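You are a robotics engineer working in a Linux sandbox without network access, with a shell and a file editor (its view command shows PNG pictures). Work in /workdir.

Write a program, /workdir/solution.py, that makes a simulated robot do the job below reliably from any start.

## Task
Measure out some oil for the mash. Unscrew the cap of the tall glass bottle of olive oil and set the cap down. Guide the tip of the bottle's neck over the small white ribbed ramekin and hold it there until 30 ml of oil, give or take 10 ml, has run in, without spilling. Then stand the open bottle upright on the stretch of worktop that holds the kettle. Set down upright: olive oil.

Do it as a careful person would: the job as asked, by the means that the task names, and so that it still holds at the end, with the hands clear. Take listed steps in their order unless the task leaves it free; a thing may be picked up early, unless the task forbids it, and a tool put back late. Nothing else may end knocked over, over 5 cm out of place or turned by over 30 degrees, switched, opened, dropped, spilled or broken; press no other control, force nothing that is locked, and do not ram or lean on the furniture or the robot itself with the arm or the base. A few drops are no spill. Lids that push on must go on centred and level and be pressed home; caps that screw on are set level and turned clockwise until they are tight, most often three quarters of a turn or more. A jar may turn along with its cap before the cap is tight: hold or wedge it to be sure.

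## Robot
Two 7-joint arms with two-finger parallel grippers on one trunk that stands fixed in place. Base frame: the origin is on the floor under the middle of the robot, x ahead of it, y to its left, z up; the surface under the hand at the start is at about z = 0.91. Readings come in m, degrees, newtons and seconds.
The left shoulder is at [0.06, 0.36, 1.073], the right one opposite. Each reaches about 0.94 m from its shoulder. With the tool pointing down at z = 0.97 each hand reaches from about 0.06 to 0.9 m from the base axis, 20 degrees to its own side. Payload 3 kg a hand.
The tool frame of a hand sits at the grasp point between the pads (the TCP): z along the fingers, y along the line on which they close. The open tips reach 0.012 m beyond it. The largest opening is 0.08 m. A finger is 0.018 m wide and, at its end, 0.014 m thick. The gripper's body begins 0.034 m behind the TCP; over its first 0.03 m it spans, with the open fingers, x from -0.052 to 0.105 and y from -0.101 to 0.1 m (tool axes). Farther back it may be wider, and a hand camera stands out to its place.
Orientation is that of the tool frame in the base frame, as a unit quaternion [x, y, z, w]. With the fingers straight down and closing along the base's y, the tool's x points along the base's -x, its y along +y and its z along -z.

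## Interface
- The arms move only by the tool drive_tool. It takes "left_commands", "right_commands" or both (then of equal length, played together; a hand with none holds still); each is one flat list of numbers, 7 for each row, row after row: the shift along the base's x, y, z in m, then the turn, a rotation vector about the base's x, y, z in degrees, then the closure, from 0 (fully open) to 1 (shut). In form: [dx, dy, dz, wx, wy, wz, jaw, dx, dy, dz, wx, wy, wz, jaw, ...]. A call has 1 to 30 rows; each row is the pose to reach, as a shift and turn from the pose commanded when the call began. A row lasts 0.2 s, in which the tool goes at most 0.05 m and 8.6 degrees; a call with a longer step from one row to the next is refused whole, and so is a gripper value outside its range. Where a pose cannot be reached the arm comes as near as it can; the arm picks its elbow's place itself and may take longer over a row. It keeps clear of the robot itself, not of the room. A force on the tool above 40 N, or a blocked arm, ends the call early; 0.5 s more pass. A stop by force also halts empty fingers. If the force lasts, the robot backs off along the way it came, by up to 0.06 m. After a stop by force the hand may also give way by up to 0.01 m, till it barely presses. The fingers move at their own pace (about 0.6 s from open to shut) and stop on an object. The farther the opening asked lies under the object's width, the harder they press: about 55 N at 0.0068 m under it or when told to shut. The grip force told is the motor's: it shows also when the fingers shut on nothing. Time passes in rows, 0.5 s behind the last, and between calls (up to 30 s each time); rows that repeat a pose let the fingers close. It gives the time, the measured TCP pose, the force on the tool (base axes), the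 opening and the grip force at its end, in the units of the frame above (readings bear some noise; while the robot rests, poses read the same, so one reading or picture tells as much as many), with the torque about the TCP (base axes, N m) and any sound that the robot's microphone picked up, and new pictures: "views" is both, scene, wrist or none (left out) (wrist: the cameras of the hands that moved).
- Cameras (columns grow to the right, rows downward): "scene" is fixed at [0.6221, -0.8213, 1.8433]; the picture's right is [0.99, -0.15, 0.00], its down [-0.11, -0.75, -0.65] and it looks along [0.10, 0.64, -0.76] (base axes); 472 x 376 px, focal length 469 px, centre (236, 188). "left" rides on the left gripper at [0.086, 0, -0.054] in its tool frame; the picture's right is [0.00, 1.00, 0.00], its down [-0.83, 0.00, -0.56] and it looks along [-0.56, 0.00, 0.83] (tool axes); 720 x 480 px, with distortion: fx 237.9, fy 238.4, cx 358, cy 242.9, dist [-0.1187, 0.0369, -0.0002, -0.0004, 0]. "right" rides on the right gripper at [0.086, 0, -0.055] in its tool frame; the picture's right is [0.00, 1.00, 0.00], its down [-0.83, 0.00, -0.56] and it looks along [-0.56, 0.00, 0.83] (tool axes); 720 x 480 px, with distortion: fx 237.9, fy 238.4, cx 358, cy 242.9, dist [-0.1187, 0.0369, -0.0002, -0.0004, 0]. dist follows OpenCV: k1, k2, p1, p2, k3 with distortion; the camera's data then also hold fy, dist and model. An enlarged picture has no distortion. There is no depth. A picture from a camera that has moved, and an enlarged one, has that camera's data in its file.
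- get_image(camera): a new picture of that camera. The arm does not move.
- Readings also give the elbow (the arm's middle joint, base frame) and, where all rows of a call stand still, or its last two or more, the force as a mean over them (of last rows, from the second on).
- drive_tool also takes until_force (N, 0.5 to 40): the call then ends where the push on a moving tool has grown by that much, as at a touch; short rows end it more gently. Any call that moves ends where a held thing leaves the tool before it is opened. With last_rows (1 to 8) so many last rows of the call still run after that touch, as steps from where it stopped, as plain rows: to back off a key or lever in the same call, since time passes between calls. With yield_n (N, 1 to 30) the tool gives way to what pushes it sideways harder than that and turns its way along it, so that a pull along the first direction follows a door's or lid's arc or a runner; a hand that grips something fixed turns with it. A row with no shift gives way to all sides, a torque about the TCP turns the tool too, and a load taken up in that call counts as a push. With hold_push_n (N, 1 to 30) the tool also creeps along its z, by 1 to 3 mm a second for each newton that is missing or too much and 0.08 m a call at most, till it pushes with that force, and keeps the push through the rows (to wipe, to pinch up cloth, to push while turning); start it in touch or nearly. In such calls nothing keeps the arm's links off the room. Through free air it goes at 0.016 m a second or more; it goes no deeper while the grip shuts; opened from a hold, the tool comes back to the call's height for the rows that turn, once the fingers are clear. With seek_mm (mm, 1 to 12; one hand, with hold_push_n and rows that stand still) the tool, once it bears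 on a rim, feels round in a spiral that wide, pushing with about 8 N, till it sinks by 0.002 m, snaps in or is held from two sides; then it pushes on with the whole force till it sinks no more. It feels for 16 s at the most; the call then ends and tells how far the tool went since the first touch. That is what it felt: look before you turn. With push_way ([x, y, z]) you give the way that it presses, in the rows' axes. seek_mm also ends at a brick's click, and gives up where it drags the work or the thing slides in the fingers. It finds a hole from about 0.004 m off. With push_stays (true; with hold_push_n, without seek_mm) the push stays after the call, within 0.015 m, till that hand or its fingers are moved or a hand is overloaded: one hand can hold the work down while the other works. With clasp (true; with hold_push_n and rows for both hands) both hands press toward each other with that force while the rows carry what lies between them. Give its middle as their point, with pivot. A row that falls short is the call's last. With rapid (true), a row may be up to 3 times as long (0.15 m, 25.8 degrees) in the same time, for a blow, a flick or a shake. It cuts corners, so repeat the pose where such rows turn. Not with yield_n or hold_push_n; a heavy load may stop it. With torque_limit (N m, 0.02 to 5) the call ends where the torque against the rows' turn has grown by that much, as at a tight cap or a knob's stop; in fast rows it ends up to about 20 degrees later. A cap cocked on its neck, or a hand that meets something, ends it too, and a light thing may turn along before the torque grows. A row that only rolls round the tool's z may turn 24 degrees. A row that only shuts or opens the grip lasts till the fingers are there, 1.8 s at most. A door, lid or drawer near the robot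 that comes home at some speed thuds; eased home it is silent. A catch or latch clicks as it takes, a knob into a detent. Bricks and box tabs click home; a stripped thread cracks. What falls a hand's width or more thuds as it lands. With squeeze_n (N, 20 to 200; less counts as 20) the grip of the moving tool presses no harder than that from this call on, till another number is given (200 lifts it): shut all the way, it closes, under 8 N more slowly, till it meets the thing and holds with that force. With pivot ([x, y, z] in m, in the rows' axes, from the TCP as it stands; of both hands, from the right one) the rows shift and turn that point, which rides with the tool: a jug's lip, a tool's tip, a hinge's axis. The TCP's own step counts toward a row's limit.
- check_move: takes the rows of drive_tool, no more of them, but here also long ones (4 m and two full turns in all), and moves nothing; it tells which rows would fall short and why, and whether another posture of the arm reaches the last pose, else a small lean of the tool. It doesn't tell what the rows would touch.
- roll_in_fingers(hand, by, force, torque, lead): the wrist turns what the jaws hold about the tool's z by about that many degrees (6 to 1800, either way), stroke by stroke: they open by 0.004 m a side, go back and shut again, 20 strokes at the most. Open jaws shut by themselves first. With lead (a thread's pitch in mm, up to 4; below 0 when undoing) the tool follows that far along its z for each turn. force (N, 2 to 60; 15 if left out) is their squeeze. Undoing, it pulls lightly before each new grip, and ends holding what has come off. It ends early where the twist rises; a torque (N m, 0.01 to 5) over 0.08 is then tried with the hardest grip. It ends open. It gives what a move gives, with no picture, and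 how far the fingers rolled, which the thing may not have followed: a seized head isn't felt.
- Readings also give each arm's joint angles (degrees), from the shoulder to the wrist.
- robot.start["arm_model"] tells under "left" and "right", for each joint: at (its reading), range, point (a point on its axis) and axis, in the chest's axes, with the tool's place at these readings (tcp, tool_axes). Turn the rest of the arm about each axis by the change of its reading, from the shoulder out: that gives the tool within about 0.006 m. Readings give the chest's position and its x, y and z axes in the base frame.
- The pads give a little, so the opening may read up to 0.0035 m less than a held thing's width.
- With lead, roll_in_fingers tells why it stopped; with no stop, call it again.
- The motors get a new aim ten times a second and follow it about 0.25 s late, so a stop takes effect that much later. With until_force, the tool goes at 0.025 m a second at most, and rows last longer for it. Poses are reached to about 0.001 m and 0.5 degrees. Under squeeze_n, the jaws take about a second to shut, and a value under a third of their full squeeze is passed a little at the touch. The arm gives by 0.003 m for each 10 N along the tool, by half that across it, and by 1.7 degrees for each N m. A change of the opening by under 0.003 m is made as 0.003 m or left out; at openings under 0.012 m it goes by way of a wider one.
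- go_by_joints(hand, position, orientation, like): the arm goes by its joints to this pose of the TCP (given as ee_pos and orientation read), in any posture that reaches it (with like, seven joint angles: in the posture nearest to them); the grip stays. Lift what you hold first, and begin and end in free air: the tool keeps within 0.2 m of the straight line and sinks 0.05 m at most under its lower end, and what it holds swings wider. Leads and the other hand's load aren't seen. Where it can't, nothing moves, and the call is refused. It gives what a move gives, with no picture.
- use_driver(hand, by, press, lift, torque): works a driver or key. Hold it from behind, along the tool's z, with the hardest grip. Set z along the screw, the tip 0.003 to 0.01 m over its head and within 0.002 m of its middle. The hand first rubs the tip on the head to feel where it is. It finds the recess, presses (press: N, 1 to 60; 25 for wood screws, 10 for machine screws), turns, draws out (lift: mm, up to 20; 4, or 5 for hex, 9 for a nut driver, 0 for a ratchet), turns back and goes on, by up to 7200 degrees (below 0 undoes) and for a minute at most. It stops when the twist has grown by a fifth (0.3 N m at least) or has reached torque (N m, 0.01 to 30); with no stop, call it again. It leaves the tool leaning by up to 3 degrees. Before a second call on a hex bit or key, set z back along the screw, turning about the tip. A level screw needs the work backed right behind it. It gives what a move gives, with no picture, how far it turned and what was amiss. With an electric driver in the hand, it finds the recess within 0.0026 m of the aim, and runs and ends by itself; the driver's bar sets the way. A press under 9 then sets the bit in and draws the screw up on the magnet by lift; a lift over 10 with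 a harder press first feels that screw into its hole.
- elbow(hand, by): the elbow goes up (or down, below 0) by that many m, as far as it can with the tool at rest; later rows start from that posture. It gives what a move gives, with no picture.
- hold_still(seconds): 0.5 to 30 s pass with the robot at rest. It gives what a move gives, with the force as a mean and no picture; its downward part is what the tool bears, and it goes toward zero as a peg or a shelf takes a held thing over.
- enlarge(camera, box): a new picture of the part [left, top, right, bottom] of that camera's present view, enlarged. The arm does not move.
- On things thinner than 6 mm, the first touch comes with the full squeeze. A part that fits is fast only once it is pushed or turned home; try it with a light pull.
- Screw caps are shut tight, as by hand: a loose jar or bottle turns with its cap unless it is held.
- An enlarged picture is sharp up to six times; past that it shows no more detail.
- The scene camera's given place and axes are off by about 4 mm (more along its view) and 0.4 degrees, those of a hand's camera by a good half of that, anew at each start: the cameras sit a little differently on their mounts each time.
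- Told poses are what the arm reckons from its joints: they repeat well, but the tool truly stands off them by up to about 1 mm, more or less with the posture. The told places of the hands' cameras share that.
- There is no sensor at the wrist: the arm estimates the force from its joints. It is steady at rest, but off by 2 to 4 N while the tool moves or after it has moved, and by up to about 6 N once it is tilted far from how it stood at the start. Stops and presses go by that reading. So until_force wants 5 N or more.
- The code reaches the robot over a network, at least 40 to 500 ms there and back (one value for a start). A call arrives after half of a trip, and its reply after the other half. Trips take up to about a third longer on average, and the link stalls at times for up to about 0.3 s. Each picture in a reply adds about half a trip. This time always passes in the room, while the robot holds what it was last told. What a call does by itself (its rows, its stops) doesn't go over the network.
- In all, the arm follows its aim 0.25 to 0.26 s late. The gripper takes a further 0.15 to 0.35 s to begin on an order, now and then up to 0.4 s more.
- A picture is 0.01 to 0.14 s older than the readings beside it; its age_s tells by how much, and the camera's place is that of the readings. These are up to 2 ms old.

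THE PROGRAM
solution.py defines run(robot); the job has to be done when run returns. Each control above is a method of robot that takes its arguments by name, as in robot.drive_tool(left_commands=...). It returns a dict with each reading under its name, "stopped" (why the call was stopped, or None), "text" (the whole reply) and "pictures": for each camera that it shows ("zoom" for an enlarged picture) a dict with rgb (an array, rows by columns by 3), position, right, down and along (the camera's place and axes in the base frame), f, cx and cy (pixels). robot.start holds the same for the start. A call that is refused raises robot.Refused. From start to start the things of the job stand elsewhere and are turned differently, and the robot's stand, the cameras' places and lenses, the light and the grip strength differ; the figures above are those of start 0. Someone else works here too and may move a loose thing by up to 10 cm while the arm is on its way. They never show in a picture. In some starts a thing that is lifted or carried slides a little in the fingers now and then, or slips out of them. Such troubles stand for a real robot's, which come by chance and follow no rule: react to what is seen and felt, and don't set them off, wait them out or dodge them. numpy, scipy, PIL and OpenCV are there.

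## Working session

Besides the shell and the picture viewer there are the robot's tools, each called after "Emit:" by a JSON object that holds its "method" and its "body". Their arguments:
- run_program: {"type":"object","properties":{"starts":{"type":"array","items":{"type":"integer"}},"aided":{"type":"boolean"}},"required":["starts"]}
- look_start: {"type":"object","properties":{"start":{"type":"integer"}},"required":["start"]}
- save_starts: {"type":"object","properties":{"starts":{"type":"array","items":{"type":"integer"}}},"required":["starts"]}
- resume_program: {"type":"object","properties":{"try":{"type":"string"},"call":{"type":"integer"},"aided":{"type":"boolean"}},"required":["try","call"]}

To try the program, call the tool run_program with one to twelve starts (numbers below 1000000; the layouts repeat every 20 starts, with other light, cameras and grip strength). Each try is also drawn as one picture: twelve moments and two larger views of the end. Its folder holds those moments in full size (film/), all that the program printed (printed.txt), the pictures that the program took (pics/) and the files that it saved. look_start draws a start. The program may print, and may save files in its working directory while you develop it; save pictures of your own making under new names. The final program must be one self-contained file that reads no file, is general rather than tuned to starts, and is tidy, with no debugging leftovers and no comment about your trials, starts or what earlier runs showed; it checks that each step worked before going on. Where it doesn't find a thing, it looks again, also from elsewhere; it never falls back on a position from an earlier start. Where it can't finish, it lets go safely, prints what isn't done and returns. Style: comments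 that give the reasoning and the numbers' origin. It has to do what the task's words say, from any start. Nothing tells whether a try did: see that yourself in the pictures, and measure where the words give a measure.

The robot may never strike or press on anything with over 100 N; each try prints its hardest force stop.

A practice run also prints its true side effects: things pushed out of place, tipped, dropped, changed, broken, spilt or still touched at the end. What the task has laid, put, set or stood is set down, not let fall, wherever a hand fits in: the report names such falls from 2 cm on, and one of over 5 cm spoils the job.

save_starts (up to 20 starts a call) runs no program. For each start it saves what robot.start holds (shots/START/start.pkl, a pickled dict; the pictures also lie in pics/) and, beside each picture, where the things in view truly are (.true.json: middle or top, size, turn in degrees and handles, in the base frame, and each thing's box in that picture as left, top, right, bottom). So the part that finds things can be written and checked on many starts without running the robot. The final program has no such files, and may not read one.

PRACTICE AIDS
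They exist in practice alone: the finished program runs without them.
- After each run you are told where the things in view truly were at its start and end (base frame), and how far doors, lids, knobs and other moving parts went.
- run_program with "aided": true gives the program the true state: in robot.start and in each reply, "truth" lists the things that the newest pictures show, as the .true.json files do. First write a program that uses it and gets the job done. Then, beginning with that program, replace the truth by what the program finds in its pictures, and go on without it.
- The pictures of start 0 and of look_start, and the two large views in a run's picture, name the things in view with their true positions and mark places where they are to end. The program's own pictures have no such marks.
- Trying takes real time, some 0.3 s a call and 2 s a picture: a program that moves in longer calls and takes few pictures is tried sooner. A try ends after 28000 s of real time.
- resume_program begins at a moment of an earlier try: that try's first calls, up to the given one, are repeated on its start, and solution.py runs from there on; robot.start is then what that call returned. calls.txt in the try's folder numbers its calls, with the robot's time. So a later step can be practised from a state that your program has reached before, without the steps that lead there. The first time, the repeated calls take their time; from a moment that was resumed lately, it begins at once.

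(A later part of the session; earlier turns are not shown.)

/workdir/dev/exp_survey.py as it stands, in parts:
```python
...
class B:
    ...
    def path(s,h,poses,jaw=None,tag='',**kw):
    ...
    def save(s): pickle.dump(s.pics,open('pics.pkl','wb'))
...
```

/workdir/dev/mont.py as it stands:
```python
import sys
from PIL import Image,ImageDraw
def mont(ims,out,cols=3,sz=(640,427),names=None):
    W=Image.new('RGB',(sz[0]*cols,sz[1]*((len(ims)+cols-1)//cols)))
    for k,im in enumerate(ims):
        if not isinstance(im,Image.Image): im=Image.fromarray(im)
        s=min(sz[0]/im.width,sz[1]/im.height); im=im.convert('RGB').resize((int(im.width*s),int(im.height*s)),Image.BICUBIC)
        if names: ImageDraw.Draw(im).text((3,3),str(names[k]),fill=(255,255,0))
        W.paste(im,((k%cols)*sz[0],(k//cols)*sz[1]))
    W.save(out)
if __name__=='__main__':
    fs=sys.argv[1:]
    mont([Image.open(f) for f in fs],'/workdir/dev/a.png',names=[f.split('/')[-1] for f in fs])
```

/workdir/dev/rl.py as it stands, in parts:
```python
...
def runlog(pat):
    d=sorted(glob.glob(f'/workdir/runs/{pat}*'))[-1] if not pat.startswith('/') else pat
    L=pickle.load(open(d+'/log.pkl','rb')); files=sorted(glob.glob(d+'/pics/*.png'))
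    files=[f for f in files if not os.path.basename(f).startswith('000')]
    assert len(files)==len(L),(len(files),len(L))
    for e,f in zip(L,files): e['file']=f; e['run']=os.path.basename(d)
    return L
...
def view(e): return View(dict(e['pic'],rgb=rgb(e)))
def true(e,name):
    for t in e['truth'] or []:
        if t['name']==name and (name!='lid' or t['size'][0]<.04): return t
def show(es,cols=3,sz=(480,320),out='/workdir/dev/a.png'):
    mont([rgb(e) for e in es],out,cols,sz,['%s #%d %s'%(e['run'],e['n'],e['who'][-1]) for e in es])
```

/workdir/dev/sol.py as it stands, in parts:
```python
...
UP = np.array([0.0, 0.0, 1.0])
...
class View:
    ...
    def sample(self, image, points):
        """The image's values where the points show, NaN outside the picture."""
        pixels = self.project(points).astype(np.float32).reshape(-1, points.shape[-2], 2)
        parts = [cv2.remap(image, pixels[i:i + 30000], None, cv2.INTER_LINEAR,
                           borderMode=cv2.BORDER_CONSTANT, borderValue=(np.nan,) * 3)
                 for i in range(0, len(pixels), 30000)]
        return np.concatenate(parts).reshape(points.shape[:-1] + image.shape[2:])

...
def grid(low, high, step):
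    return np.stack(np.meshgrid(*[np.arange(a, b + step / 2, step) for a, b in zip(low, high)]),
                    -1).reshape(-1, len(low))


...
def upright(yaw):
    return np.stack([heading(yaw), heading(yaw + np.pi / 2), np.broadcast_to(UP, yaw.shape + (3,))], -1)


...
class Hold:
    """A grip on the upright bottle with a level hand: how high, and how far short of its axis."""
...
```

```bash
cd /workdir; cut -c1-200 runs/012_start0/printed.txt | grep -v "^#.*enlar" | sed -n 171,290p
```

```text
      TRUE olive oil bottle (0.694, -0.083, 1.032, -85.0, 88)
DEV t 190.5 tilt 88.0 -88.31 oil 0.0 wet False rate 0.0 lead 2.1
#120 192.0 pour/meter drive l [0.696, -0.0646, 1.0328] F[2.0, -1.0, 0.6] gap 0.0615 q[69, 34, -36, 102, -139, 40, 77]
      TRUE olive oil bottle (0.694, -0.083, 1.032, -80.0, 89)
      TRUE olive oil bottle (0.694, -0.083, 1.032, -79.0, 89)
DEV t 192.0 tilt 89.0 -88.89 oil 0.0 wet False rate 0.0 lead 1.9
#122 193.6 pour/meter drive l [0.696, -0.0644, 1.0331] F[1.3, -0.1, 0.2] gap 0.0615 q[69, 34, -36, 102, -139, 39, 77]
      TRUE olive oil bottle (0.694, -0.083, 1.033, -21.0, 90)
DEV t 193.6 tilt 90.0 -90.09 oil 0.0 wet False rate 0.0 lead 2.1
#124 195.2 pour/meter drive l [0.696, -0.0644, 1.0332] F[1.1, -0.5, 0.2] gap 0.0615 q[69, 34, -36, 102, -139, 39, 78]
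      TRUE olive oil bottle (0.694, -0.083, 1.034, 36.0, 91)
DEV t 195.2 tilt 91.0 -91.33 oil 0.0 wet False rate 0.0 lead 2.1
#126 196.8 pour/meter drive l [0.6961, -0.0644, 1.0331] F[0.7, -0.2, -0.8] gap 0.0615 q[68, 34, -35, 102, -139, 40, 80]
      TRUE olive oil bottle (0.695, -0.083, 1.034, 58.0, 92)
DEV t 196.8 tilt 92.0 -92.37 oil 0.0 wet False rate 0.0 lead 2.1
#128 198.3 pour/meter drive l [0.6962, -0.0644, 1.0332] F[1.0, -0.1, -0.2] gap 0.0615 q[68, 34, -35, 102, -139, 40, 80]
      TRUE olive oil bottle (0.695, -0.083, 1.034, 63.0, 93)
DEV t 198.3 tilt 93.0 -93.10 oil 0.0 wet False rate 0.0 lead 1.9
#130 199.9 pour/meter drive l [0.6957, -0.0644, 1.0329] F[0.9, 0.0, 0.8] gap 0.0615 q[68, 34, -35, 102, -140, 40, 81]
      TRUE olive oil bottle (0.694, -0.083, 1.034, 69.0, 94)
DEV t 199.9 tilt 94.0 -94.24 oil 0.0 wet False rate 0.0 lead 2.1
#132 201.5 pour/meter drive l [0.6962, -0.0636, 1.0329] F[0.5, -0.4, 0.7] gap 0.0615 q[68, 33, -34, 103, -140, 40, 82]
      TRUE olive oil bottle (0.694, -0.082, 1.035, 72.0, 95)
DEV t 201.5 tilt 95.0 -95.40 oil 0.0 wet False rate 0.0 lead 2.1
#134 203.1 pour/meter drive l [0.6961, -0.0637, 1.0326] F[0.4, 0.2, 0.8] gap 0.0615 q[68, 33, -34, 102, -140, 40, 83]
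      TRUE olive oil bottle (0.694, -0.082, 1.035, 68.0, 96)
DEV t 203.1 tilt 96.0 -96.19 oil 15.9 wet True rate 9.9 lead 2.1
#136 204.6 pour drive l [0.6951, -0.0637, 1.0334] F[1.3, -1.0, 0.5] gap 0.0615 q[72, 35, -39, 102, -138, 39, 66]
      TRUE olive oil bottle (0.694, -0.082, 1.03, -98.0, 78)
#137 207.3 pour hold_ 
      TRUE olive oil bottle (0.694, -0.082, 1.03, -99.0, 78)
DEV oil 0.7
#139 209.5 pour drive l [0.6956, -0.0649, 1.0323] F[1.5, -0.9, 0.6] gap 0.0615 q[68, 34, -35, 102, -139, 40, 81]
      TRUE olive oil bottle (0.694, -0.083, 1.034, 69.0, 94)
      TRUE olive oil bottle (0.694, -0.083, 1.034, 68.0, 94)
DEV t 209.5 tilt 94.0 -94.08 oil 15.7 wet False rate 0.0 lead 0.0
#141 211.1 pour/meter drive l [0.6955, -0.065, 1.0324] F[1.3, -1.5, 0.1] gap 0.0615 q[68, 34, -35, 102, -139, 40, 82]
      TRUE olive oil bottle (0.694, -0.083, 1.034, 70.0, 95)
DEV t 211.1 tilt 95.0 -94.82 oil 15.0 wet False rate 0.0 lead 2.1
#143 212.7 pour/meter drive l [0.6955, -0.0647, 1.0325] F[2.0, -1.1, 0.5] gap 0.0615 q[68, 34, -34, 103, -139, 40, 83]
      TRUE olive oil bottle (0.694, -0.083, 1.035, 73.0, 96)
DEV t 212.7 tilt 96.0 -96.19 oil 19.4 wet True rate 2.8 lead 2.1
#145 214.1 pour/meter hold_ 
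#147 215.7 pour drive l [0.6952, -0.0618, 1.0327] F[2.2, -1.9, 1.2] gap 0.0615 q[72, 35, -39, 102, -139, 38, 66]
      TRUE olive oil bottle (0.694, -0.08, 1.029, -96.0, 78)
Planning anew: the ramekin has been moved 0.675 [ 0.0012  0.0003 -0.0018].
DEV ramekin right [0.7317 0.0425] 0.64 [0.7341 0.0405 0.9568] 0.65
#150 221.6 right_bottle drive l [0.6992, -0.0455, 1.0743] F[0.7, -3.3, 13.7] gap 0.0615 q[87, 41, -61, 101, -140, 28, 3]
      TRUE olive oil bottle (0.702, -0.046, 1.056, -101.0, 8)
#151 224.6 pour/travel/hop go_by r [0.5735, 0.0655, 1.2524] F[-0.8, -0.5, -2.0] gap 0.0796 q[28, 14, 18, 78, -16, 77, 26] dq 2.7 cpu 1.3
#152 226.9 pour/travel/hop go_by r [0.5613, 0.0522, 1.2848] F[-0.8, -0.8, -1.9] gap 0.0796 q[37, 10, 9, 78, -21, 80, 58] dq 0.2
#153 228.6 pour/travel/hop go_by r [0.5499, 0.0334, 1.3219] F[0.4, -0.1, -2.0] gap 0.0796 q[40, 8, 8, 78, -27, 84, 90] dq 4.7
DEV gauge [0.7421 0.0388 0.9499] 0.42 [ 0.0104 -0.0038]
Planning anew: the ramekin is no longer where it stood.
DEV ramekin right [0.7373 0.042 ] 0.36 [0.7486 0.0387 0.9417] 0.41
DEV ramekin scene [0.7347 0.0482] 0.47 [0.7326 0.0295 0.9747] 0.56
#159 232.5 pour/travel/hop go_by r [0.5654, 0.023, 1.3109] F[0.5, -0.5, 0.0] gap 0.0796 q[24, 16, 24, 65, -24, 96, 92] dq 0.2 cpu 1.1
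DEV gauge [0.7376 0.0391 0.9565] 0.60 [ 0.0029 -0.0091]
#161 233.7 pour/carry drive l [0.7011, -0.0445, 1.074] F[-0.2, -2.4, 32.1] gap 0.0615 q[86, 42, -60, 101, -140, 28, 2]
      TRUE olive oil bottle (0.703, -0.046, 1.056, -101.0, 9)
#162  pour/carry get_i left
Planning anew: the ramekin has been moved 0.5 [-0.0073  0.0003  0.011 ].
DEV ramekin right [0.7371 0.0404] 0.38 [0.7333 0.0394 0.9626] 0.59
DEV ramekin scene [0.7353 0.0482] 0.52 [0.7332 0.0322 0.9718] 0.56
#168 238.1 pour/travel/hop go_by r [0.5644, 0.0536, 1.2911] F[-0.2, -0.6, -0.4] gap 0.0796 q[32, 15, 18, 72, -28, 88, 60] dq 0.4 cpu 1.0
      TRUE olive oil bottle (0.703, -0.045, 1.056, -101.0, 9)
DEV gauge [0.7364 0.0404 0.9568] 0.45 [ 0.001  -0.0079]
Planning anew: the ramekin is no longer where it stood.
      TRUE olive oil bottle (0.703, -0.046, 1.056, -101.0, 9)
DEV ramekin right [0.7401 0.0407] 0.23 [0.7396 0.0402 0.9538] 0.45
      TRUE olive oil bottle (0.703, -0.045, 1.056, -101.0, 9)
DEV ramekin scene [0.7348 0.0477] 0.51 [0.7368 0.0526 0.9502] 0.50
#174 242.5 pour/travel/hop go_by r [0.5863, 0.0712, 1.2931] F[-0.9, 0.0, -2.1] gap 0.0796 q[46, 19, -7, 64, -2, 85, 62] dq 1.6 cpu 1.1
#175 244.3 pour/travel/hop go_by r [0.6043, 0.0996, 1.2265] F[0.5, -1.7, 0.7] gap 0.0796 q[63, 28, -34, 63, 18, 83, 43] dq 1.0
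      TRUE olive oil bottle (0.703, -0.045, 1.056, -101.0, 8)
DEV gauge [0.7347 0.0418 0.9601] 0.59 [-0.0002 -0.006 ]
Planning anew: the ramekin is no longer where it stood.
DEV ramekin right [0.7378 0.0437] 0.40 [0.7391 0.0416 0.9542] 0.49
#179 247.6 pour/travel/hop go_by r [0.6114, 0.046, 1.2969] F[-0.1, 1.9, -1.9] gap 0.0796 q[63, 19, -39, 70, 25, 80, 48] dq 3.2 cpu 1.2
#180 249.0 pour/travel/hop go_by r [0.6302, 0.0707, 1.2307] F[-0.7, -0.2, 0.7] gap 0.0796 q[78, 26, -56, 78, 31, 68, 52] dq 3.7
DEV gauge [0.7366 0.041  0.9594] 0.65 [-0.0012 -0.0028]
#182 250.3 pour/carry drive l [0.703, -0.0446, 1.0732] F[2.3, -0.2, 1.2] gap 0.0615 q[86, 42, -60, 101, -140, 30, 2] STOP stopped in row 1 (left hand): the force on the tool passed its limit at 50 N (
      TRUE olive oil bottle (0.705, -0.045, 1.056, -101.0, 9)
Planning anew: the left hand fell short: stopped in row 1 (left hand): the force on the tool passed its limit at 50 N (the readings are from after the stop); the commanded pose is now the measured one
DEV ramekin right [0.7379 0.0431] 0.43 [0.7356 0.0407 0.9617] 0.57
#185 253.7 pour/travel/hop go_by r [0.5873, 0.089, 1.2465] F[-0.1, 0.1, -0.1] gap 0.0796 q[68, 20, -36, 74, 12, 75, 24] dq 2.1 cpu 1.3
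#186 255.4 pour/travel/hop go_by r [0.5449, 0.0907, 1.3013] F[0.3, 0.9, -0.5] gap 0.0796 q[61, 14, -19, 71, -4, 82, -5] dq 0.7
DEV gauge [0.7441 0.0483 0.9511] 0.33 [0.0062 0.0052]
Planning anew: the ramekin is no longer where it stood.
DEV ramekin right [ 0.8048 -0.0694] 0.29 [ 0.794  -0.0686  0.9643] 0.31
DEV ramekin scene [0.7356 0.047 ] 0.48 [0.7315 0.0241 0.9803] 0.56
#192 259.7 pour/travel/hop go_by r [0.6164, 0.092, 1.2442] F[0.4, 0.5, -0.2] gap 0.0796 q[31, 23, 9, 66, 4, 77, 32] dq 0.2 cpu 1.1
DEV gauge [0.7377 0.0417 0.9563] 0.51 [ 0.0021 -0.0053]
Planning anew: the ramekin is no longer where it stood.
DEV ramekin right [0.6441 0.0001] 0.19 [0.6446 0.0002 0.9597] 0.35
DEV ramekin scene [0.736  0.0473] 0.50 [0.7307 0.0198 0.9847] 0.49
#198 263.4 pour/travel/hop go_by r [0.6132, 0.097, 1.2251] F[-2.1, 0.1, -0.6] gap 0.0796 q[37, 23, 6, 69, -10, 75, 37] dq 0.4 cpu 1.0
DEV gauge [0.7387 0.0417 0.9534] 0.49 [ 0.0027 -0.0057]
Planning anew: the ramekin is no longer where it stood.
DEV ramekin right [0.7364 0.0451] 0.33 [0.7429 0.0416 0.9489] 0.47
DEV ramekin scene [0.7364 0.0468] 0.51 [0.7313 0.0231 0.9812] 0.53
#204 267.1 pour/travel/hop go_by r [0.5631, 0.0271, 1.2559] F[-1.4, 0.5, 0.5] gap 0.0796 q[37, 15, 5, 72, -12, 92, 40] dq 3.0 cpu 1.0
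      TRUE olive oil bottle (0.705, -0.046, 1.056, -101.0, 9)
DEV gauge [0.7324 0.0464 0.964 ] 0.26 [-0.0039 -0.0004]
Planning anew: the ramekin is no longer where it stood.
      TRUE olive oil bottle (0.705, -0.045, 1.056, -101.0, 9)
DEV ramekin right [ 0.7788 -0.0578] 0.26 [ 0.7732 -0.0575  0.9557] 0.40
DEV ramekin scene [0.7359 0.0472] 0.50 [0.7314 0.0238 0.9807] 0.55
#210 270.9 pour/travel/hop go_by r [0.5826, 0.1407, 1.3016] F[0.2, 0.4, -1.1] gap 0.0796 q[39, 24, 9, 58, -7, 79, 35] dq 3.0 cpu 1.0
DEV gauge [0.7351 0.0425 0.9604] 0.56 [-0.0008 -0.0047]
Planning anew: the ramekin is no longer where it stood.
DEV ramekin right [0.738 0.045] 0.38 [0.7349 0.0425 0.9607] 0.60
DEV ramekin scene [0.7363 0.0476] 0.51 [0.7364 0.0489 0.9546] 0.55
Giving up: the scene kept changing.
```

View /workdir/runs/012_start0/film.png

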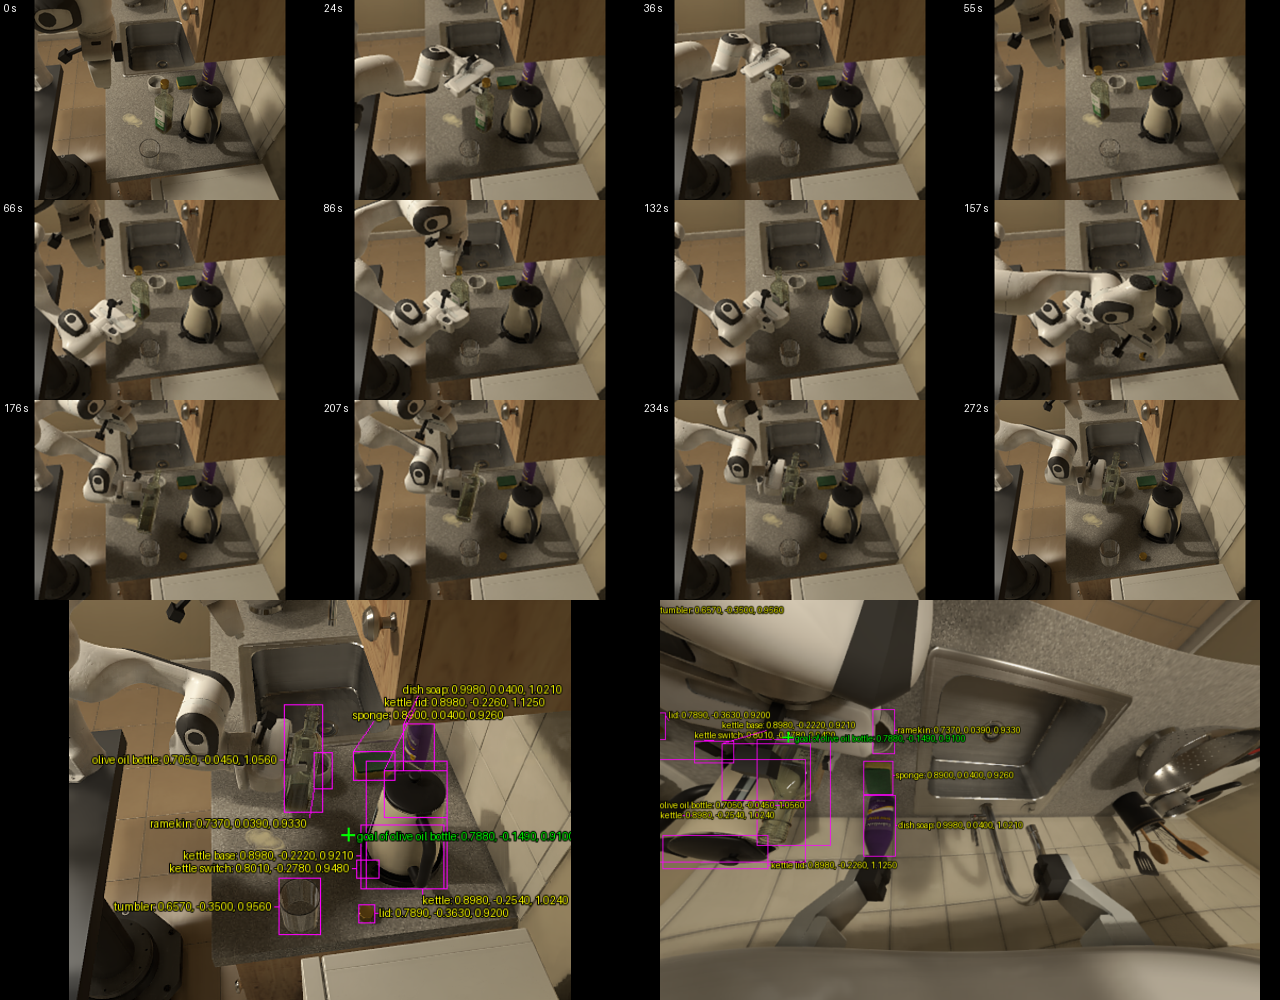

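```bash
cd /workdir; cat dev/rl.py; cat > /tmp/a.py <<'E'
import sys; sys.path.insert(0,'dev')
from rl import *
L=runlog('012_start0')
show([e for e in L if e['n'] in (60,93,96,99)])
E
python3 /tmp/a.py
```

```text
import pickle,glob,sys,os; sys.path.insert(0,'/workdir/dev')
import numpy as np
from PIL import Image
from mont import mont
from sol import *
np.set_printoptions(suppress=True,precision=4,linewidth=200)
def runlog(pat):
    d=sorted(glob.glob(f'/workdir/runs/{pat}*'))[-1] if not pat.startswith('/') else pat
    L=pickle.load(open(d+'/log.pkl','rb')); files=sorted(glob.glob(d+'/pics/*.png'))
    files=[f for f in files if not os.path.basename(f).startswith('000')]
    assert len(files)==len(L),(len(files),len(L))
    for e,f in zip(L,files): e['file']=f; e['run']=os.path.basename(d)
    return L
def rgb(e): return np.array(Image.open(e['file']).convert('RGB'))
def view(e): return View(dict(e['pic'],rgb=rgb(e)))
def true(e,name):
    for t in e['truth'] or []:
        if t['name']==name and (name!='lid' or t['size'][0]<.04): return t
def show(es,cols=3,sz=(480,320),out='/workdir/dev/a.png'):
    mont([rgb(e) for e in es],out,cols,sz,['%s #%d %s'%(e['run'],e['n'],e['who'][-1]) for e in es])
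```

View /workdir/dev/a.png

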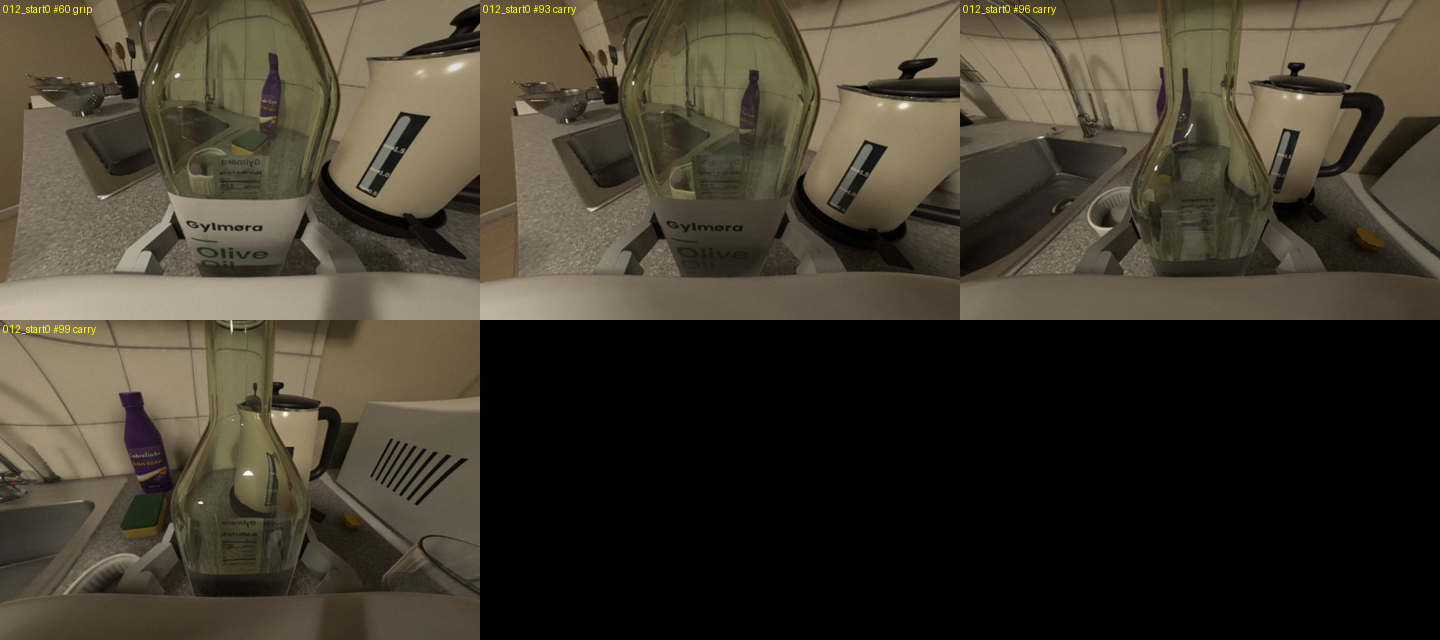

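```bash
cd /workdir; cat > /tmp/a.py <<'E'
import sys; sys.path.insert(0,'dev')
from rl import *
L=runlog('012_start0')
show([e for e in L if e['n'] in (91,103,105,133,135,138,140,144,146)],3,(500,420))
E
python3 /tmp/a.py; grep -n "left the tool" -B6 -A6 runs/005_start5/printed.txt | cut -c1-260 | head -60
```

```text
5-capdown t 65.3 right [0.5302, -0.3104, 0.9226] F [-0.5, -0.2, 1.5] M [-0.14, -0.1, 0.11] gap 0.032 20.6 q [-19.7, 1.3, 25.7, 141.9, -0.8, 37.2, 6.5] stop stopped in row 17 (right hand): the force on the tool changed by as much as was asked; the commanded pos
6-   TEXT ["stopped in row 17 (right hand): the force on the tool changed by as much as was asked; the commanded pose now lies on the row's line, as far along as the tool got"]
7-open t 67.0 right [0.5302, -0.3105, 0.9226] F [-0.2, -0.5, 1.6] M [-0.12, -0.1, 0.12] gap 0.0558 0.0 q [-19.8, 1.3, 25.7, 141.9, -0.8, 37.2, 6.5] stop None
8-up t 68.4 right [0.5303, -0.3096, 0.9701] F [-1.3, 0.0, -1.8] M [-0.07, -0.32, 0.1] gap 0.0558 0.0 q [-19.2, -5.1, 25.4, 140.3, 2.8, 44.1, 4.1] stop None
9-up t 71.5 right [0.5293, -0.3103, 1.2502] F [-1.2, -0.4, -1.9] M [-0.07, -0.33, 0.03] gap 0.0558 0.1 q [-17.5, -16.6, 19.9, 109.1, 5.6, 86.6, 1.1] stop None
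10-lift t 73.5 left [0.6399, -0.1245, 1.0501] F [0.4, -0.8, -4.3] M [-0.23, -0.22, -0.26] gap 0.0616 49.7 q [-18.3, 50.5, 66.3, 100.2, 108.8, 25.9, 18.3] stop None
11:carry t 75.3 left [0.6257, -0.0462, 1.054] F [0.5, -1.2, 1.7] M [-0.12, -0.25, -0.26] gap 0.0 37.9 q [-32.0, 44.2, 68.0, 111.8, 92.4, 36.8, 32.8] stop stopped in row 5 (left hand): the held thing left the tool; the commanded pose is now the measured one
12:   TEXT ['stopped in row 5 (left hand): the held thing left the tool; the commanded pose is now the measured one']
13-carry t 79.4 left [0.6201, 0.1996, 1.0787] F [0.0, -1.2, -0.4] M [-0.23, -0.25, -0.2] gap 0.0 37.7 q [-57.1, 22.7, 61.2, 115.8, 54.9, 69.5, 59.4] stop None
14-tilt t 82.2 left [0.779, 0.2553, 1.024] F [-0.5, -1.5, 0.6] M [0.12, -0.04, -0.04] gap 0.0 37.7 q [-23.0, 41.1, 34.9, 76.1, 8.3, 68.7, 86.6] stop None
15-watch [0.7058 0.0235 1.1732]
16-watch t 86.2 right [0.7054, 0.0226, 1.2542] F [-2.4, 0.5, 1.4] M [-0.12, -0.24, -0.15] gap 0.0799 0.0 q [5.4, 26.8, 33.3, 66.8, -7.7, 66.2, -15.8] stop None
17-watch t 88.3 right [0.7066, 0.0248, 1.172] F [-2.0, 1.3, 0.8] M [-0.17, -0.26, 0.09] gap 0.0799 0.1 q [3.6, 25.6, 32.7, 80.8, -7.0, 53.6, -15.9] stop None
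18-th70 t 90.5 left [0.7797, 0.2655, 1.0083] F [0.2, 0.5, 1.4] M [-0.16, -0.07, 0.0] gap 0.0 37.7 q [-19.1, 39.9, 30.7, 76.9, 1.4, 67.4, 89.8] stop None
```

View /workdir/dev/a.png

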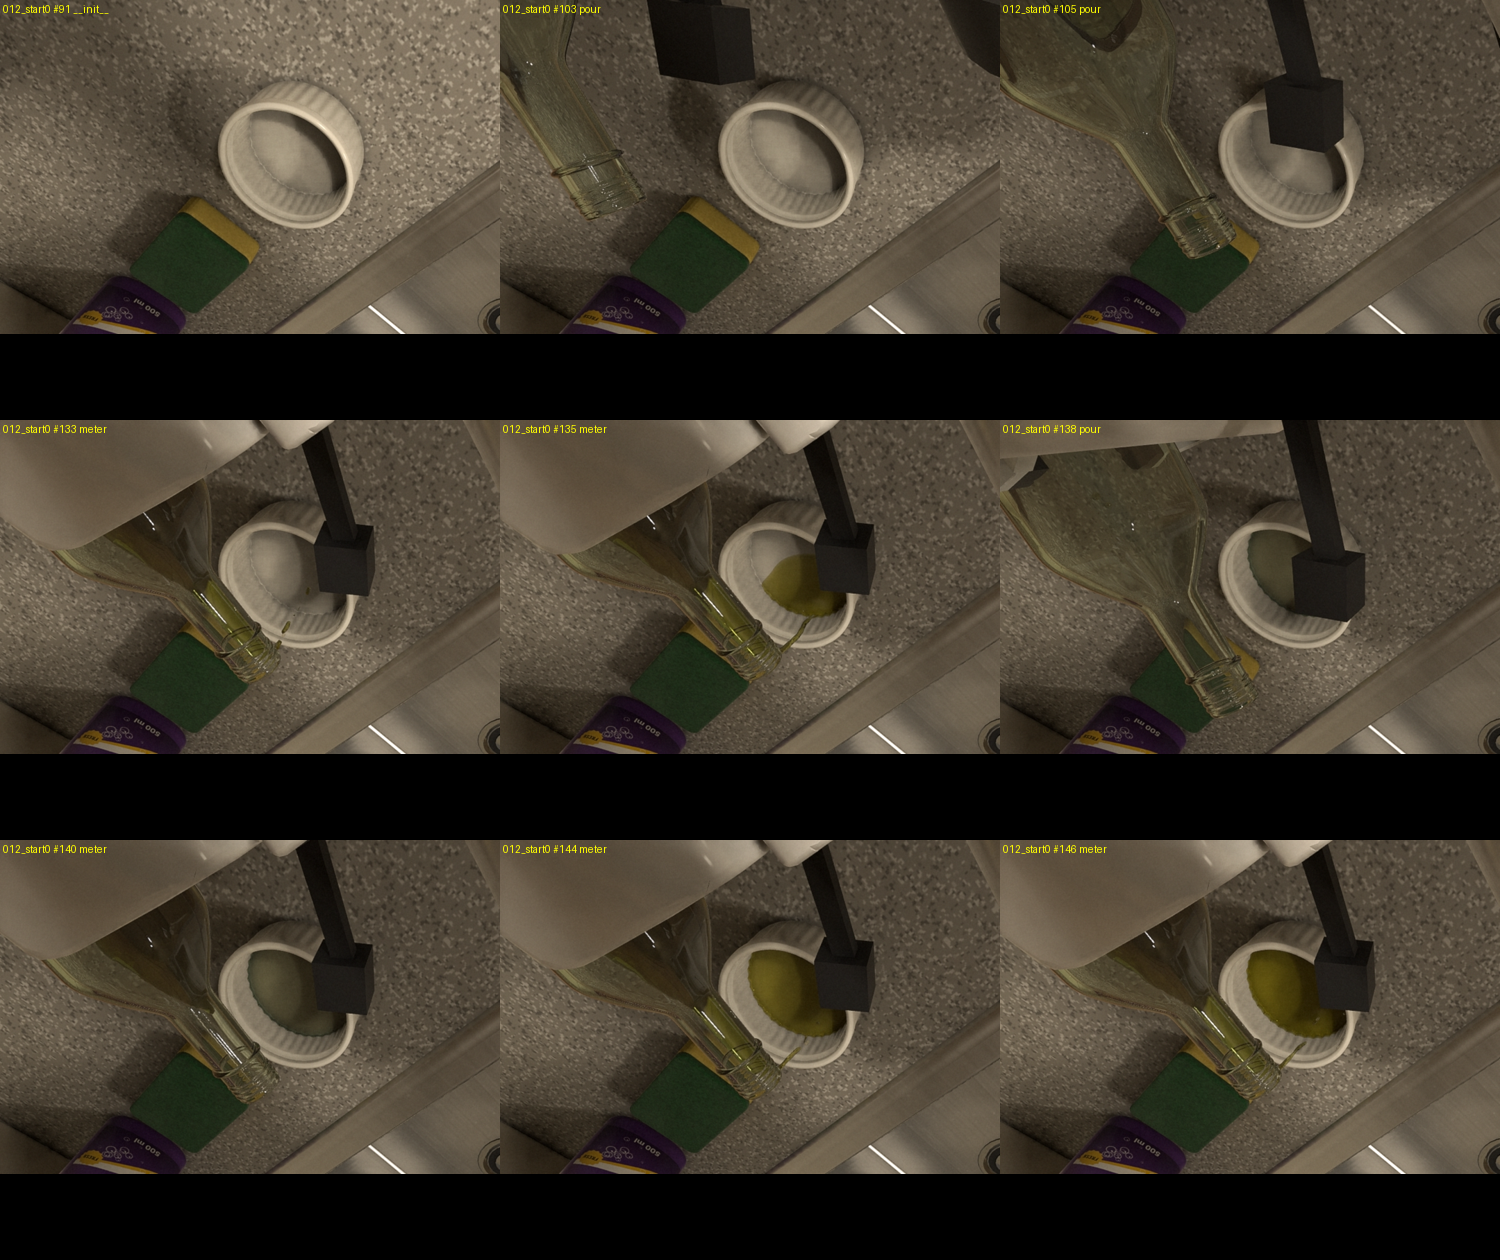

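```bash
cd /workdir
cat > /tmp/a.py <<'E'
import sys; sys.path.insert(0,'dev')
from rl import *
es=[]
for r in ('012_start0','012_start1','012_start5'):
    L=runlog(r)
    for e in L:
        if e['kind']!='zoom':
            h=e['camera']; s=e['state']; t=true(e,'olive oil bottle')
            p=np.array(s[h+'_ee_pos']); R=Rotation.from_quat(s[h+'_orientation']).as_matrix()
            print(r,e['n'],e['who'][-1],h,s[h+'_finger_gap'], t and ((np.array(t['centre'])-p)@R, t.get('tilt')), t and list(t.keys()) if e['n']<20 else '')
            if 0.05<s[h+'_finger_gap']<0.07 and r!='012_start0': es.append(e)
show(es,4,(400,267))
E
python3 /tmp/a.py
```

```text
012_start0 16 grip right 0.08 (array([-0.1089, -0.0005,  0.0764]), 0) ['name', 'centre', 'size', 'yaw', 'tilt', 'foot_top_z']
012_start0 19 grip right 0.08 (array([-0.1095,  0.0086,  0.041 ]), 0) ['name', 'centre', 'size', 'yaw', 'tilt', 'foot_top_z']
012_start0 22 grip right 0.0269 (array([-0.1082,  0.0026,  0.0068]), 2) 
012_start0 24 carry right 0.0267 (array([-0.109 ,  0.0008,  0.0057]), 0) 
012_start0 26 carry right 0.0267 (array([-0.1091,  0.0019,  0.0065]), 1) 
012_start0 28 carry right 0.0267 (array([-0.1082,  0.0012,  0.0063]), 1) 
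012_start0 33 put_down right 0.0798 (array([-0.1091,  0.0029,  0.078 ]), 0) 
012_start0 54 grip left 0.08 (array([0.0235, 0.0005, 0.0784]), 0) 
012_start0 57 grip left 0.08 (array([ 0.0242, -0.0002,  0.0443]), 0) 
012_start0 60 grip left 0.0613 (array([0.0247, 0.0002, 0.0093]), 0) 
012_start0 93 carry left 0.0613 (array([ 0.0246, -0.0002,  0.0088]), 0) 
012_start0 96 carry left 0.0615 (array([-0.0128,  0.0005,  0.0053]), 2) 
012_start0 99 carry left 0.0615 (array([-0.0125, -0.0003,  0.0035]), 8) 
012_start0 162 carry left 0.0615 (array([-0.0181,  0.0005,  0.0019]), 9) 
012_start1 16 grip left 0.0799 (array([ 0.0237, -0.0074,  0.0787]), 0) ['name', 'centre', 'size', 'yaw', 'tilt', 'foot_top_z']
012_start1 19 grip left 0.0799 (array([0.0248, 0.0009, 0.0433]), 0) ['name', 'centre', 'size', 'yaw', 'tilt', 'foot_top_z']
012_start1 22 grip left 0.0616 (array([ 0.0233, -0.0002,  0.0086]), 0) 
012_start1 47 carry left 0.0616 (array([-0.0015, -0.    ,  0.0081]), 0) 
012_start1 50 carry left 0.0616 (array([-0.0008,  0.0001,  0.0083]), 1) 
012_start1 53 carry left 0.0616 (array([-0.0019, -0.0003,  0.0083]), 0) 
012_start1 259 carry left 0.0616 (array([-0.0017,  0.0002,  0.0079]), 0) 
012_start1 261 carry left 0.0616 (array([-0.0016, -0.0004,  0.0083]), 0) 
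012_start1 263 carry left 0.0616 (array([-0.0012, -0.0009,  0.0082]), 0) 
012_start1 268 put_down left 0.0799 (array([-0.0017,  0.0004,  0.0784]), 0) 
012_start5 20 grip left 0.0799 (array([ 0.0239, -0.0015,  0.0833]), 0) 
012_start5 23 grip left 0.0799 (array([ 0.0238, -0.001 ,  0.0469]), 0) 
012_start5 26 grip left 0.0612 (array([0.0237, 0.0014, 0.013 ]), 0) 
012_start5 60 carry left 0.0612 (array([0.0242, 0.0006, 0.0133]), 1) 
012_start5 63 carry left 0.0608 (array([ 0.0182, -0.0001,  0.0178]), 2) 
012_start5 66 carry left 0.0608 (array([ 0.017 , -0.0001,  0.0177]), 1) 
012_start5 191 carry left 0.0608 (array([0.0151, 0.0001, 0.0198]), 2) 
012_start5 193 carry left 0.0608 (array([0.0152, 0.0014, 0.0193]), 2) 
012_start5 195 carry left 0.0608 (array([0.0155, 0.0008, 0.0193]), 2) 
012_start5 200 put_down left 0.0796 (array([0.0145, 0.0006, 0.0855]), 0) 
```

View /workdir/dev/a.png

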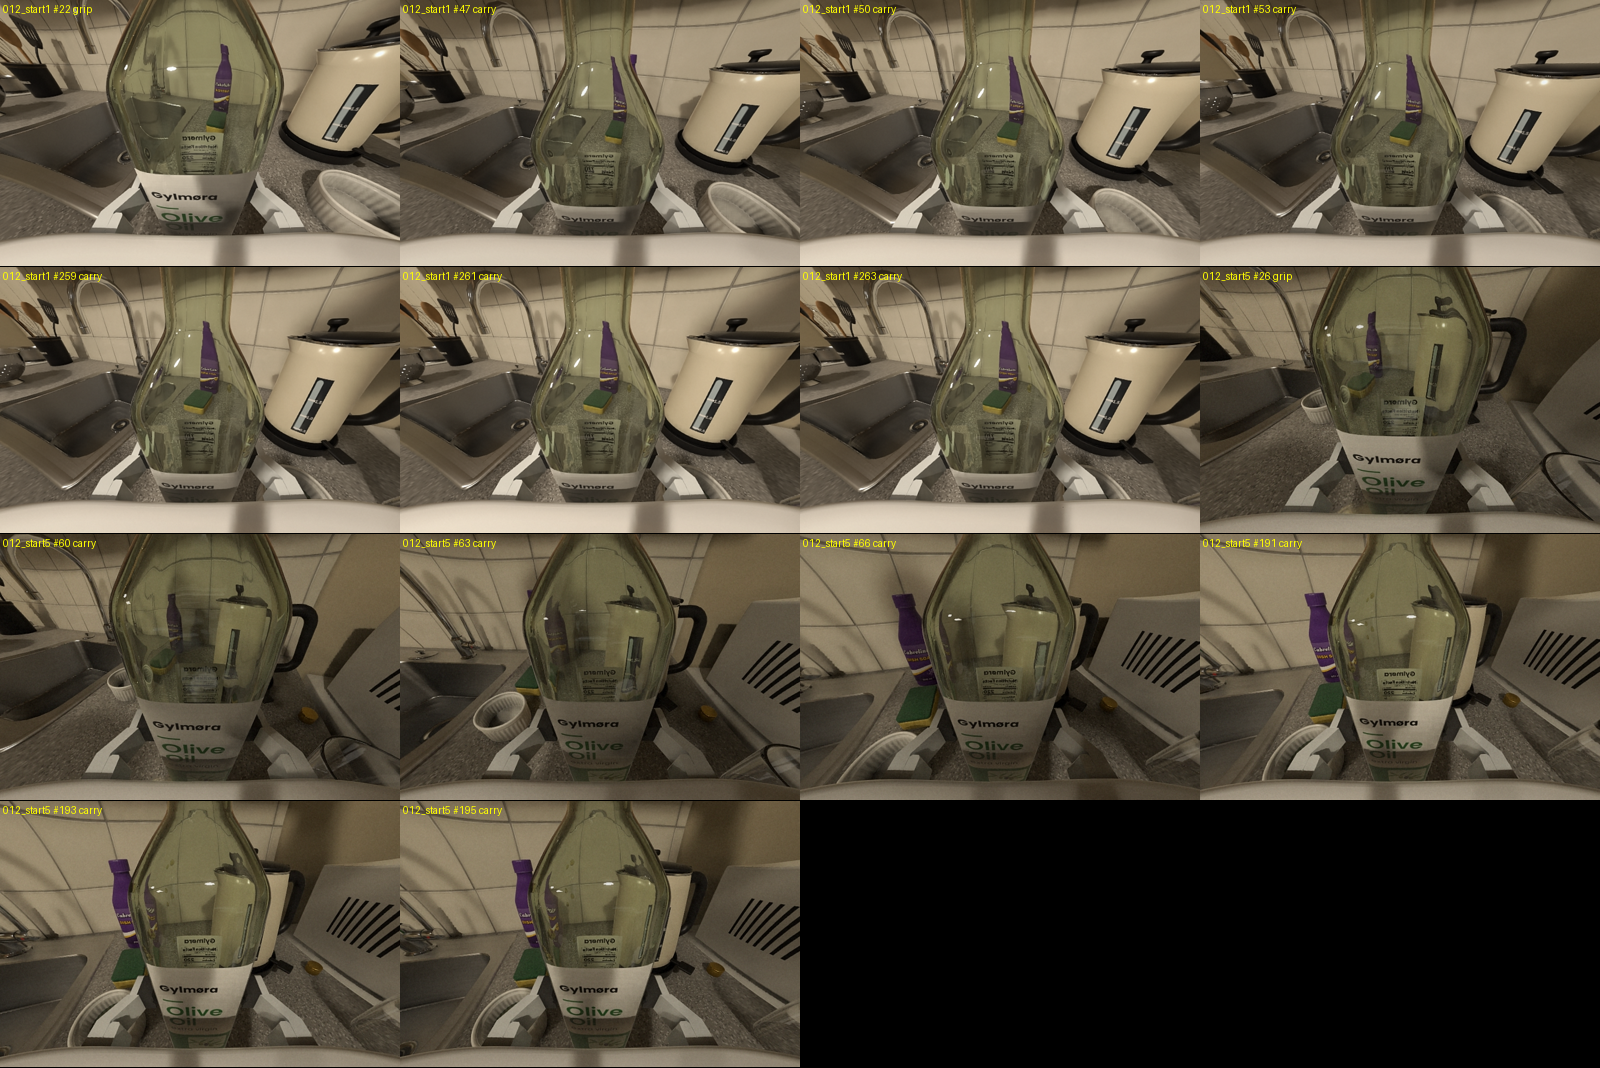

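```bash
cd /workdir; cat > /tmp/a.py <<'E'
import sys; sys.path.insert(0,'dev')
from rl import *
es=[]
for r,ns in (('012_start0',(54,57,60,93)),('012_start1',(19,22,47,53,259,268)),('012_start5',(20,23,26))):
    es+=[e for e in runlog(r) if e['n'] in ns]
def edges(v,foot,axes,h,flat,radius,reach=0.0004):
    eye=(axes.T@(v.origin-foot))[:2]; sight=-eye/np.linalg.norm(eye); out=[]
    for sign in (-1,1):
        o=np.tile(sign*sight[::-1]*[1,-1],(len(flat),1))
        for _ in range(3):
            corner=np.sign(o)*flat[:,None]; t=corner+o*radius[:,None]-eye
            o=sign*t[:,::-1]*[1,-1]/np.linalg.norm(t,axis=1,keepdims=True)
        a,b=(v.sample(v.log,(foot+np.column_stack([corner+o*(radius[:,None]+d),np.full(len(flat),h)])@axes.T)[None])[0] for d in (-reach,reach))
        out.append(np.clip((b-a)@[0.3,0,0.7],-.3,.3))
    return out
data=[]
for e in es:
    v=view(e); t=true(e,'olive oil bottle'); foot=np.array(t['centre'])-[0,0,.144]
    h=e['camera']; R=Rotation.from_quat(e['state'][h+'_orientation']).as_matrix()
    axes=upright(np.array(np.arctan2(R[1,2],R[0,2])))
    # refine foot on the straight part
    best=(-9,0)
    for d in grid([-.003]*2,[.003]*2,.0004):
        f=foot+axes[:,:2]@d
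        s=np.nansum([edges(v,f,axes,hh,np.array([.019]),np.array([.012])) for hh in (.175,.185,.195)])
        if s>best[0]: best=(s,d)
    print(e['run'],e['n'],best)
    data.append((v,foot+axes[:,1]*best[1][1],axes))
W,F=np.meshgrid(np.arange(.011,.034,.0002),np.arange(0,.026,.001)); ok=W>F+.004; W,F=W[ok],F[ok]
for h in np.arange(.17,.275,.003):
    s=np.array([x for v,f,a in data for x in edges(v,f,a,h,F,W-F)])
    tot=np.nansum(s,0); i=tot.argmax()
    print('%.3f half %.4f flat %.3f r %.4f score %.2f n %d'%(h,W[i],F[i],W[i]-F[i],tot[i]/np.isfinite(s[:,i]).sum(),np.isfinite(s[:,i]).sum()))
E
python3 /tmp/a.py
```

```text
012_start0 54 (np.float64(0.8828093290328979), array([-0.0014, -0.003 ]))
012_start0 57 (np.float64(1.132068943977356), array([0.003 , 0.0014]))
012_start0 60 (np.float64(0.9678481101989744), array([ 0.003, -0.003]))
012_start0 93 (np.float64(0.790742301940918), array([0.0006, 0.003 ]))
012_start1 19 (np.float64(1.259655547142029), array([0.0002, 0.0022]))
012_start1 22 (np.float64(1.3819780588150026), array([0.003 , 0.0006]))
012_start1 47 (np.float64(1.1691888809204103), array([ 0.0018, -0.0014]))
012_start1 53 (np.float64(1.1699424266815186), array([ 0.0018, -0.001 ]))
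012_start1 259 (np.float64(1.5507155895233156), array([ 0.0018, -0.001 ]))
012_start1 268 (np.float64(0.9478172779083253), array([-0.0014, -0.0014]))
012_start5 20 (np.float64(1.7432691574096681), array([0.003 , 0.0018]))
012_start5 23 (np.float64(1.744810152053833), array([0.0026, 0.0014]))
012_start5 26 (np.float64(1.1996267795562745), array([-0.0002,  0.001 ]))
0.170 half 0.0310 flat 0.016 r 0.0150 score 0.12 n 26
0.173 half 0.0338 flat 0.009 r 0.0248 score 0.10 n 26
0.176 half 0.0324 flat 0.011 r 0.0214 score 0.13 n 26
0.179 half 0.0314 flat 0.017 r 0.0144 score 0.12 n 26
0.182 half 0.0332 flat 0.012 r 0.0212 score 0.11 n 26
0.185 half 0.0320 flat 0.013 r 0.0190 score 0.12 n 26
0.188 half 0.0338 flat 0.010 r 0.0238 score 0.12 n 26
0.191 half 0.0314 flat 0.015 r 0.0164 score 0.14 n 26
0.194 half 0.0340 flat 0.009 r 0.0250 score 0.12 n 26
0.197 half 0.0334 flat 0.008 r 0.0254 score 0.13 n 26
0.200 half 0.0284 flat 0.024 r 0.0044 score 0.12 n 26
0.203 half 0.0314 flat 0.006 r 0.0254 score 0.12 n 26
0.206 half 0.0240 flat 0.020 r 0.0040 score 0.12 n 26
0.209 half 0.0270 flat 0.006 r 0.0210 score 0.14 n 26
0.212 half 0.0258 flat 0.004 r 0.0218 score 0.15 n 26
0.215 half 0.0190 flat 0.014 r 0.0050 score 0.12 n 26
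0.218 half 0.0216 flat 0.001 r 0.0206 score 0.13 n 26
0.221 half 0.0196 flat 0.000 r 0.0196 score 0.12 n 22
0.224 half 0.0172 flat 0.003 r 0.0142 score 0.13 n 18
0.227 half 0.0136 flat 0.009 r 0.0046 score 0.14 n 18
0.230 half 0.0146 flat 0.000 r 0.0146 score 0.12 n 17
0.233 half 0.0118 flat 0.003 r 0.0088 score 0.14 n 12
0.236 half 0.0122 flat 0.000 r 0.0122 score 0.11 n 12
0.239 half 0.0134 flat 0.006 r 0.0074 score 0.12 n 10
0.242 half 0.0134 flat 0.002 r 0.0114 score 0.11 n 8
0.245 half 0.0110 flat 0.001 r 0.0100 score 0.14 n 8
0.248 half 0.0206 flat 0.006 r 0.0146 score 0.15 n 2
0.251 half 0.0214 flat 0.002 r 0.0194 score 0.15 n 2
0.254 half 0.0136 flat 0.004 r 0.0096 score 0.13 n 2
0.257 half 0.0200 flat 0.011 r 0.0090 score 0.13 n 2
0.260 half 0.0196 flat 0.014 r 0.0056 score 0.15 n 2
0.263 half 0.0144 flat 0.008 r 0.0064 score 0.16 n 2
0.266 half 0.0110 flat 0.000 r 0.0110 score nan n 0
0.269 half 0.0110 flat 0.000 r 0.0110 score nan n 0
0.272 half 0.0110 flat 0.000 r 0.0110 score nan n 0/tmp/a.py:33: RuntimeWarning: invalid value encountered in scalar divide
  print('%.3f half %.4f flat %.3f r %.4f score %.2f n %d'%(h,W[i],F[i],W[i]-F[i],tot[i]/np.isfinite(s[:,i]).sum(),np.isfinite(s[:,i]).sum()))
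```

```bash
cd /workdir; cat > /tmp/a.py <<'E'
import sys; sys.path.insert(0,'dev')
from rl import *
es=[]
for r,ns in (('012_start1',(268,259,22)),('012_start0',(99,))):
    es+=[e for e in runlog(r) if e['n'] in ns]
ims=[]
for e in es:
    v=view(e); t=true(e,'olive oil bottle'); foot=np.array(t['centre'])-[0,0,.144]
    h=e['camera']; R=Rotation.from_quat(e['state'][h+'_orientation']).as_matrix()
    axes=upright(np.array(np.arctan2(R[1,2],R[0,2])))
    H,Y=np.meshgrid(np.arange(.29,.14,-.0002),np.arange(.05,-.05,-.0002),indexing='ij')
    im=np.nan_to_num(v.sample(v.rgb,foot+Y[...,None]*axes[:,1]+H[...,None]*UP)); im=np.clip(im*1.6,0,255).astype(np.uint8).copy()
    for k in range(0,750,50): cv2.line(im,(0,k),(12,k),(255,0,0),1); cv2.line(im,(245,k),(255,k),(255,0,0),1); cv2.putText(im,'%d'%(290-k//5),(14,k+4),0,.35,(255,0,0))
    for k in range(0,500,50): cv2.line(im,(k,0),(k,750),(0,0,255),1) if k%100==50 else 0
    ims.append(im); print(e['n'],(v.origin-foot)@axes)
Image.fromarray(np.hstack(ims)).save('dev/a.png')
E
python3 /tmp/a.py
```

```text
22 [-0.0642 -0.0009  0.2069]
259 [-0.0633 -0.0001  0.2319]
268 [-0.1342 -0.      0.232 ]
99 [-0.0575  0.0013  0.2426]
```

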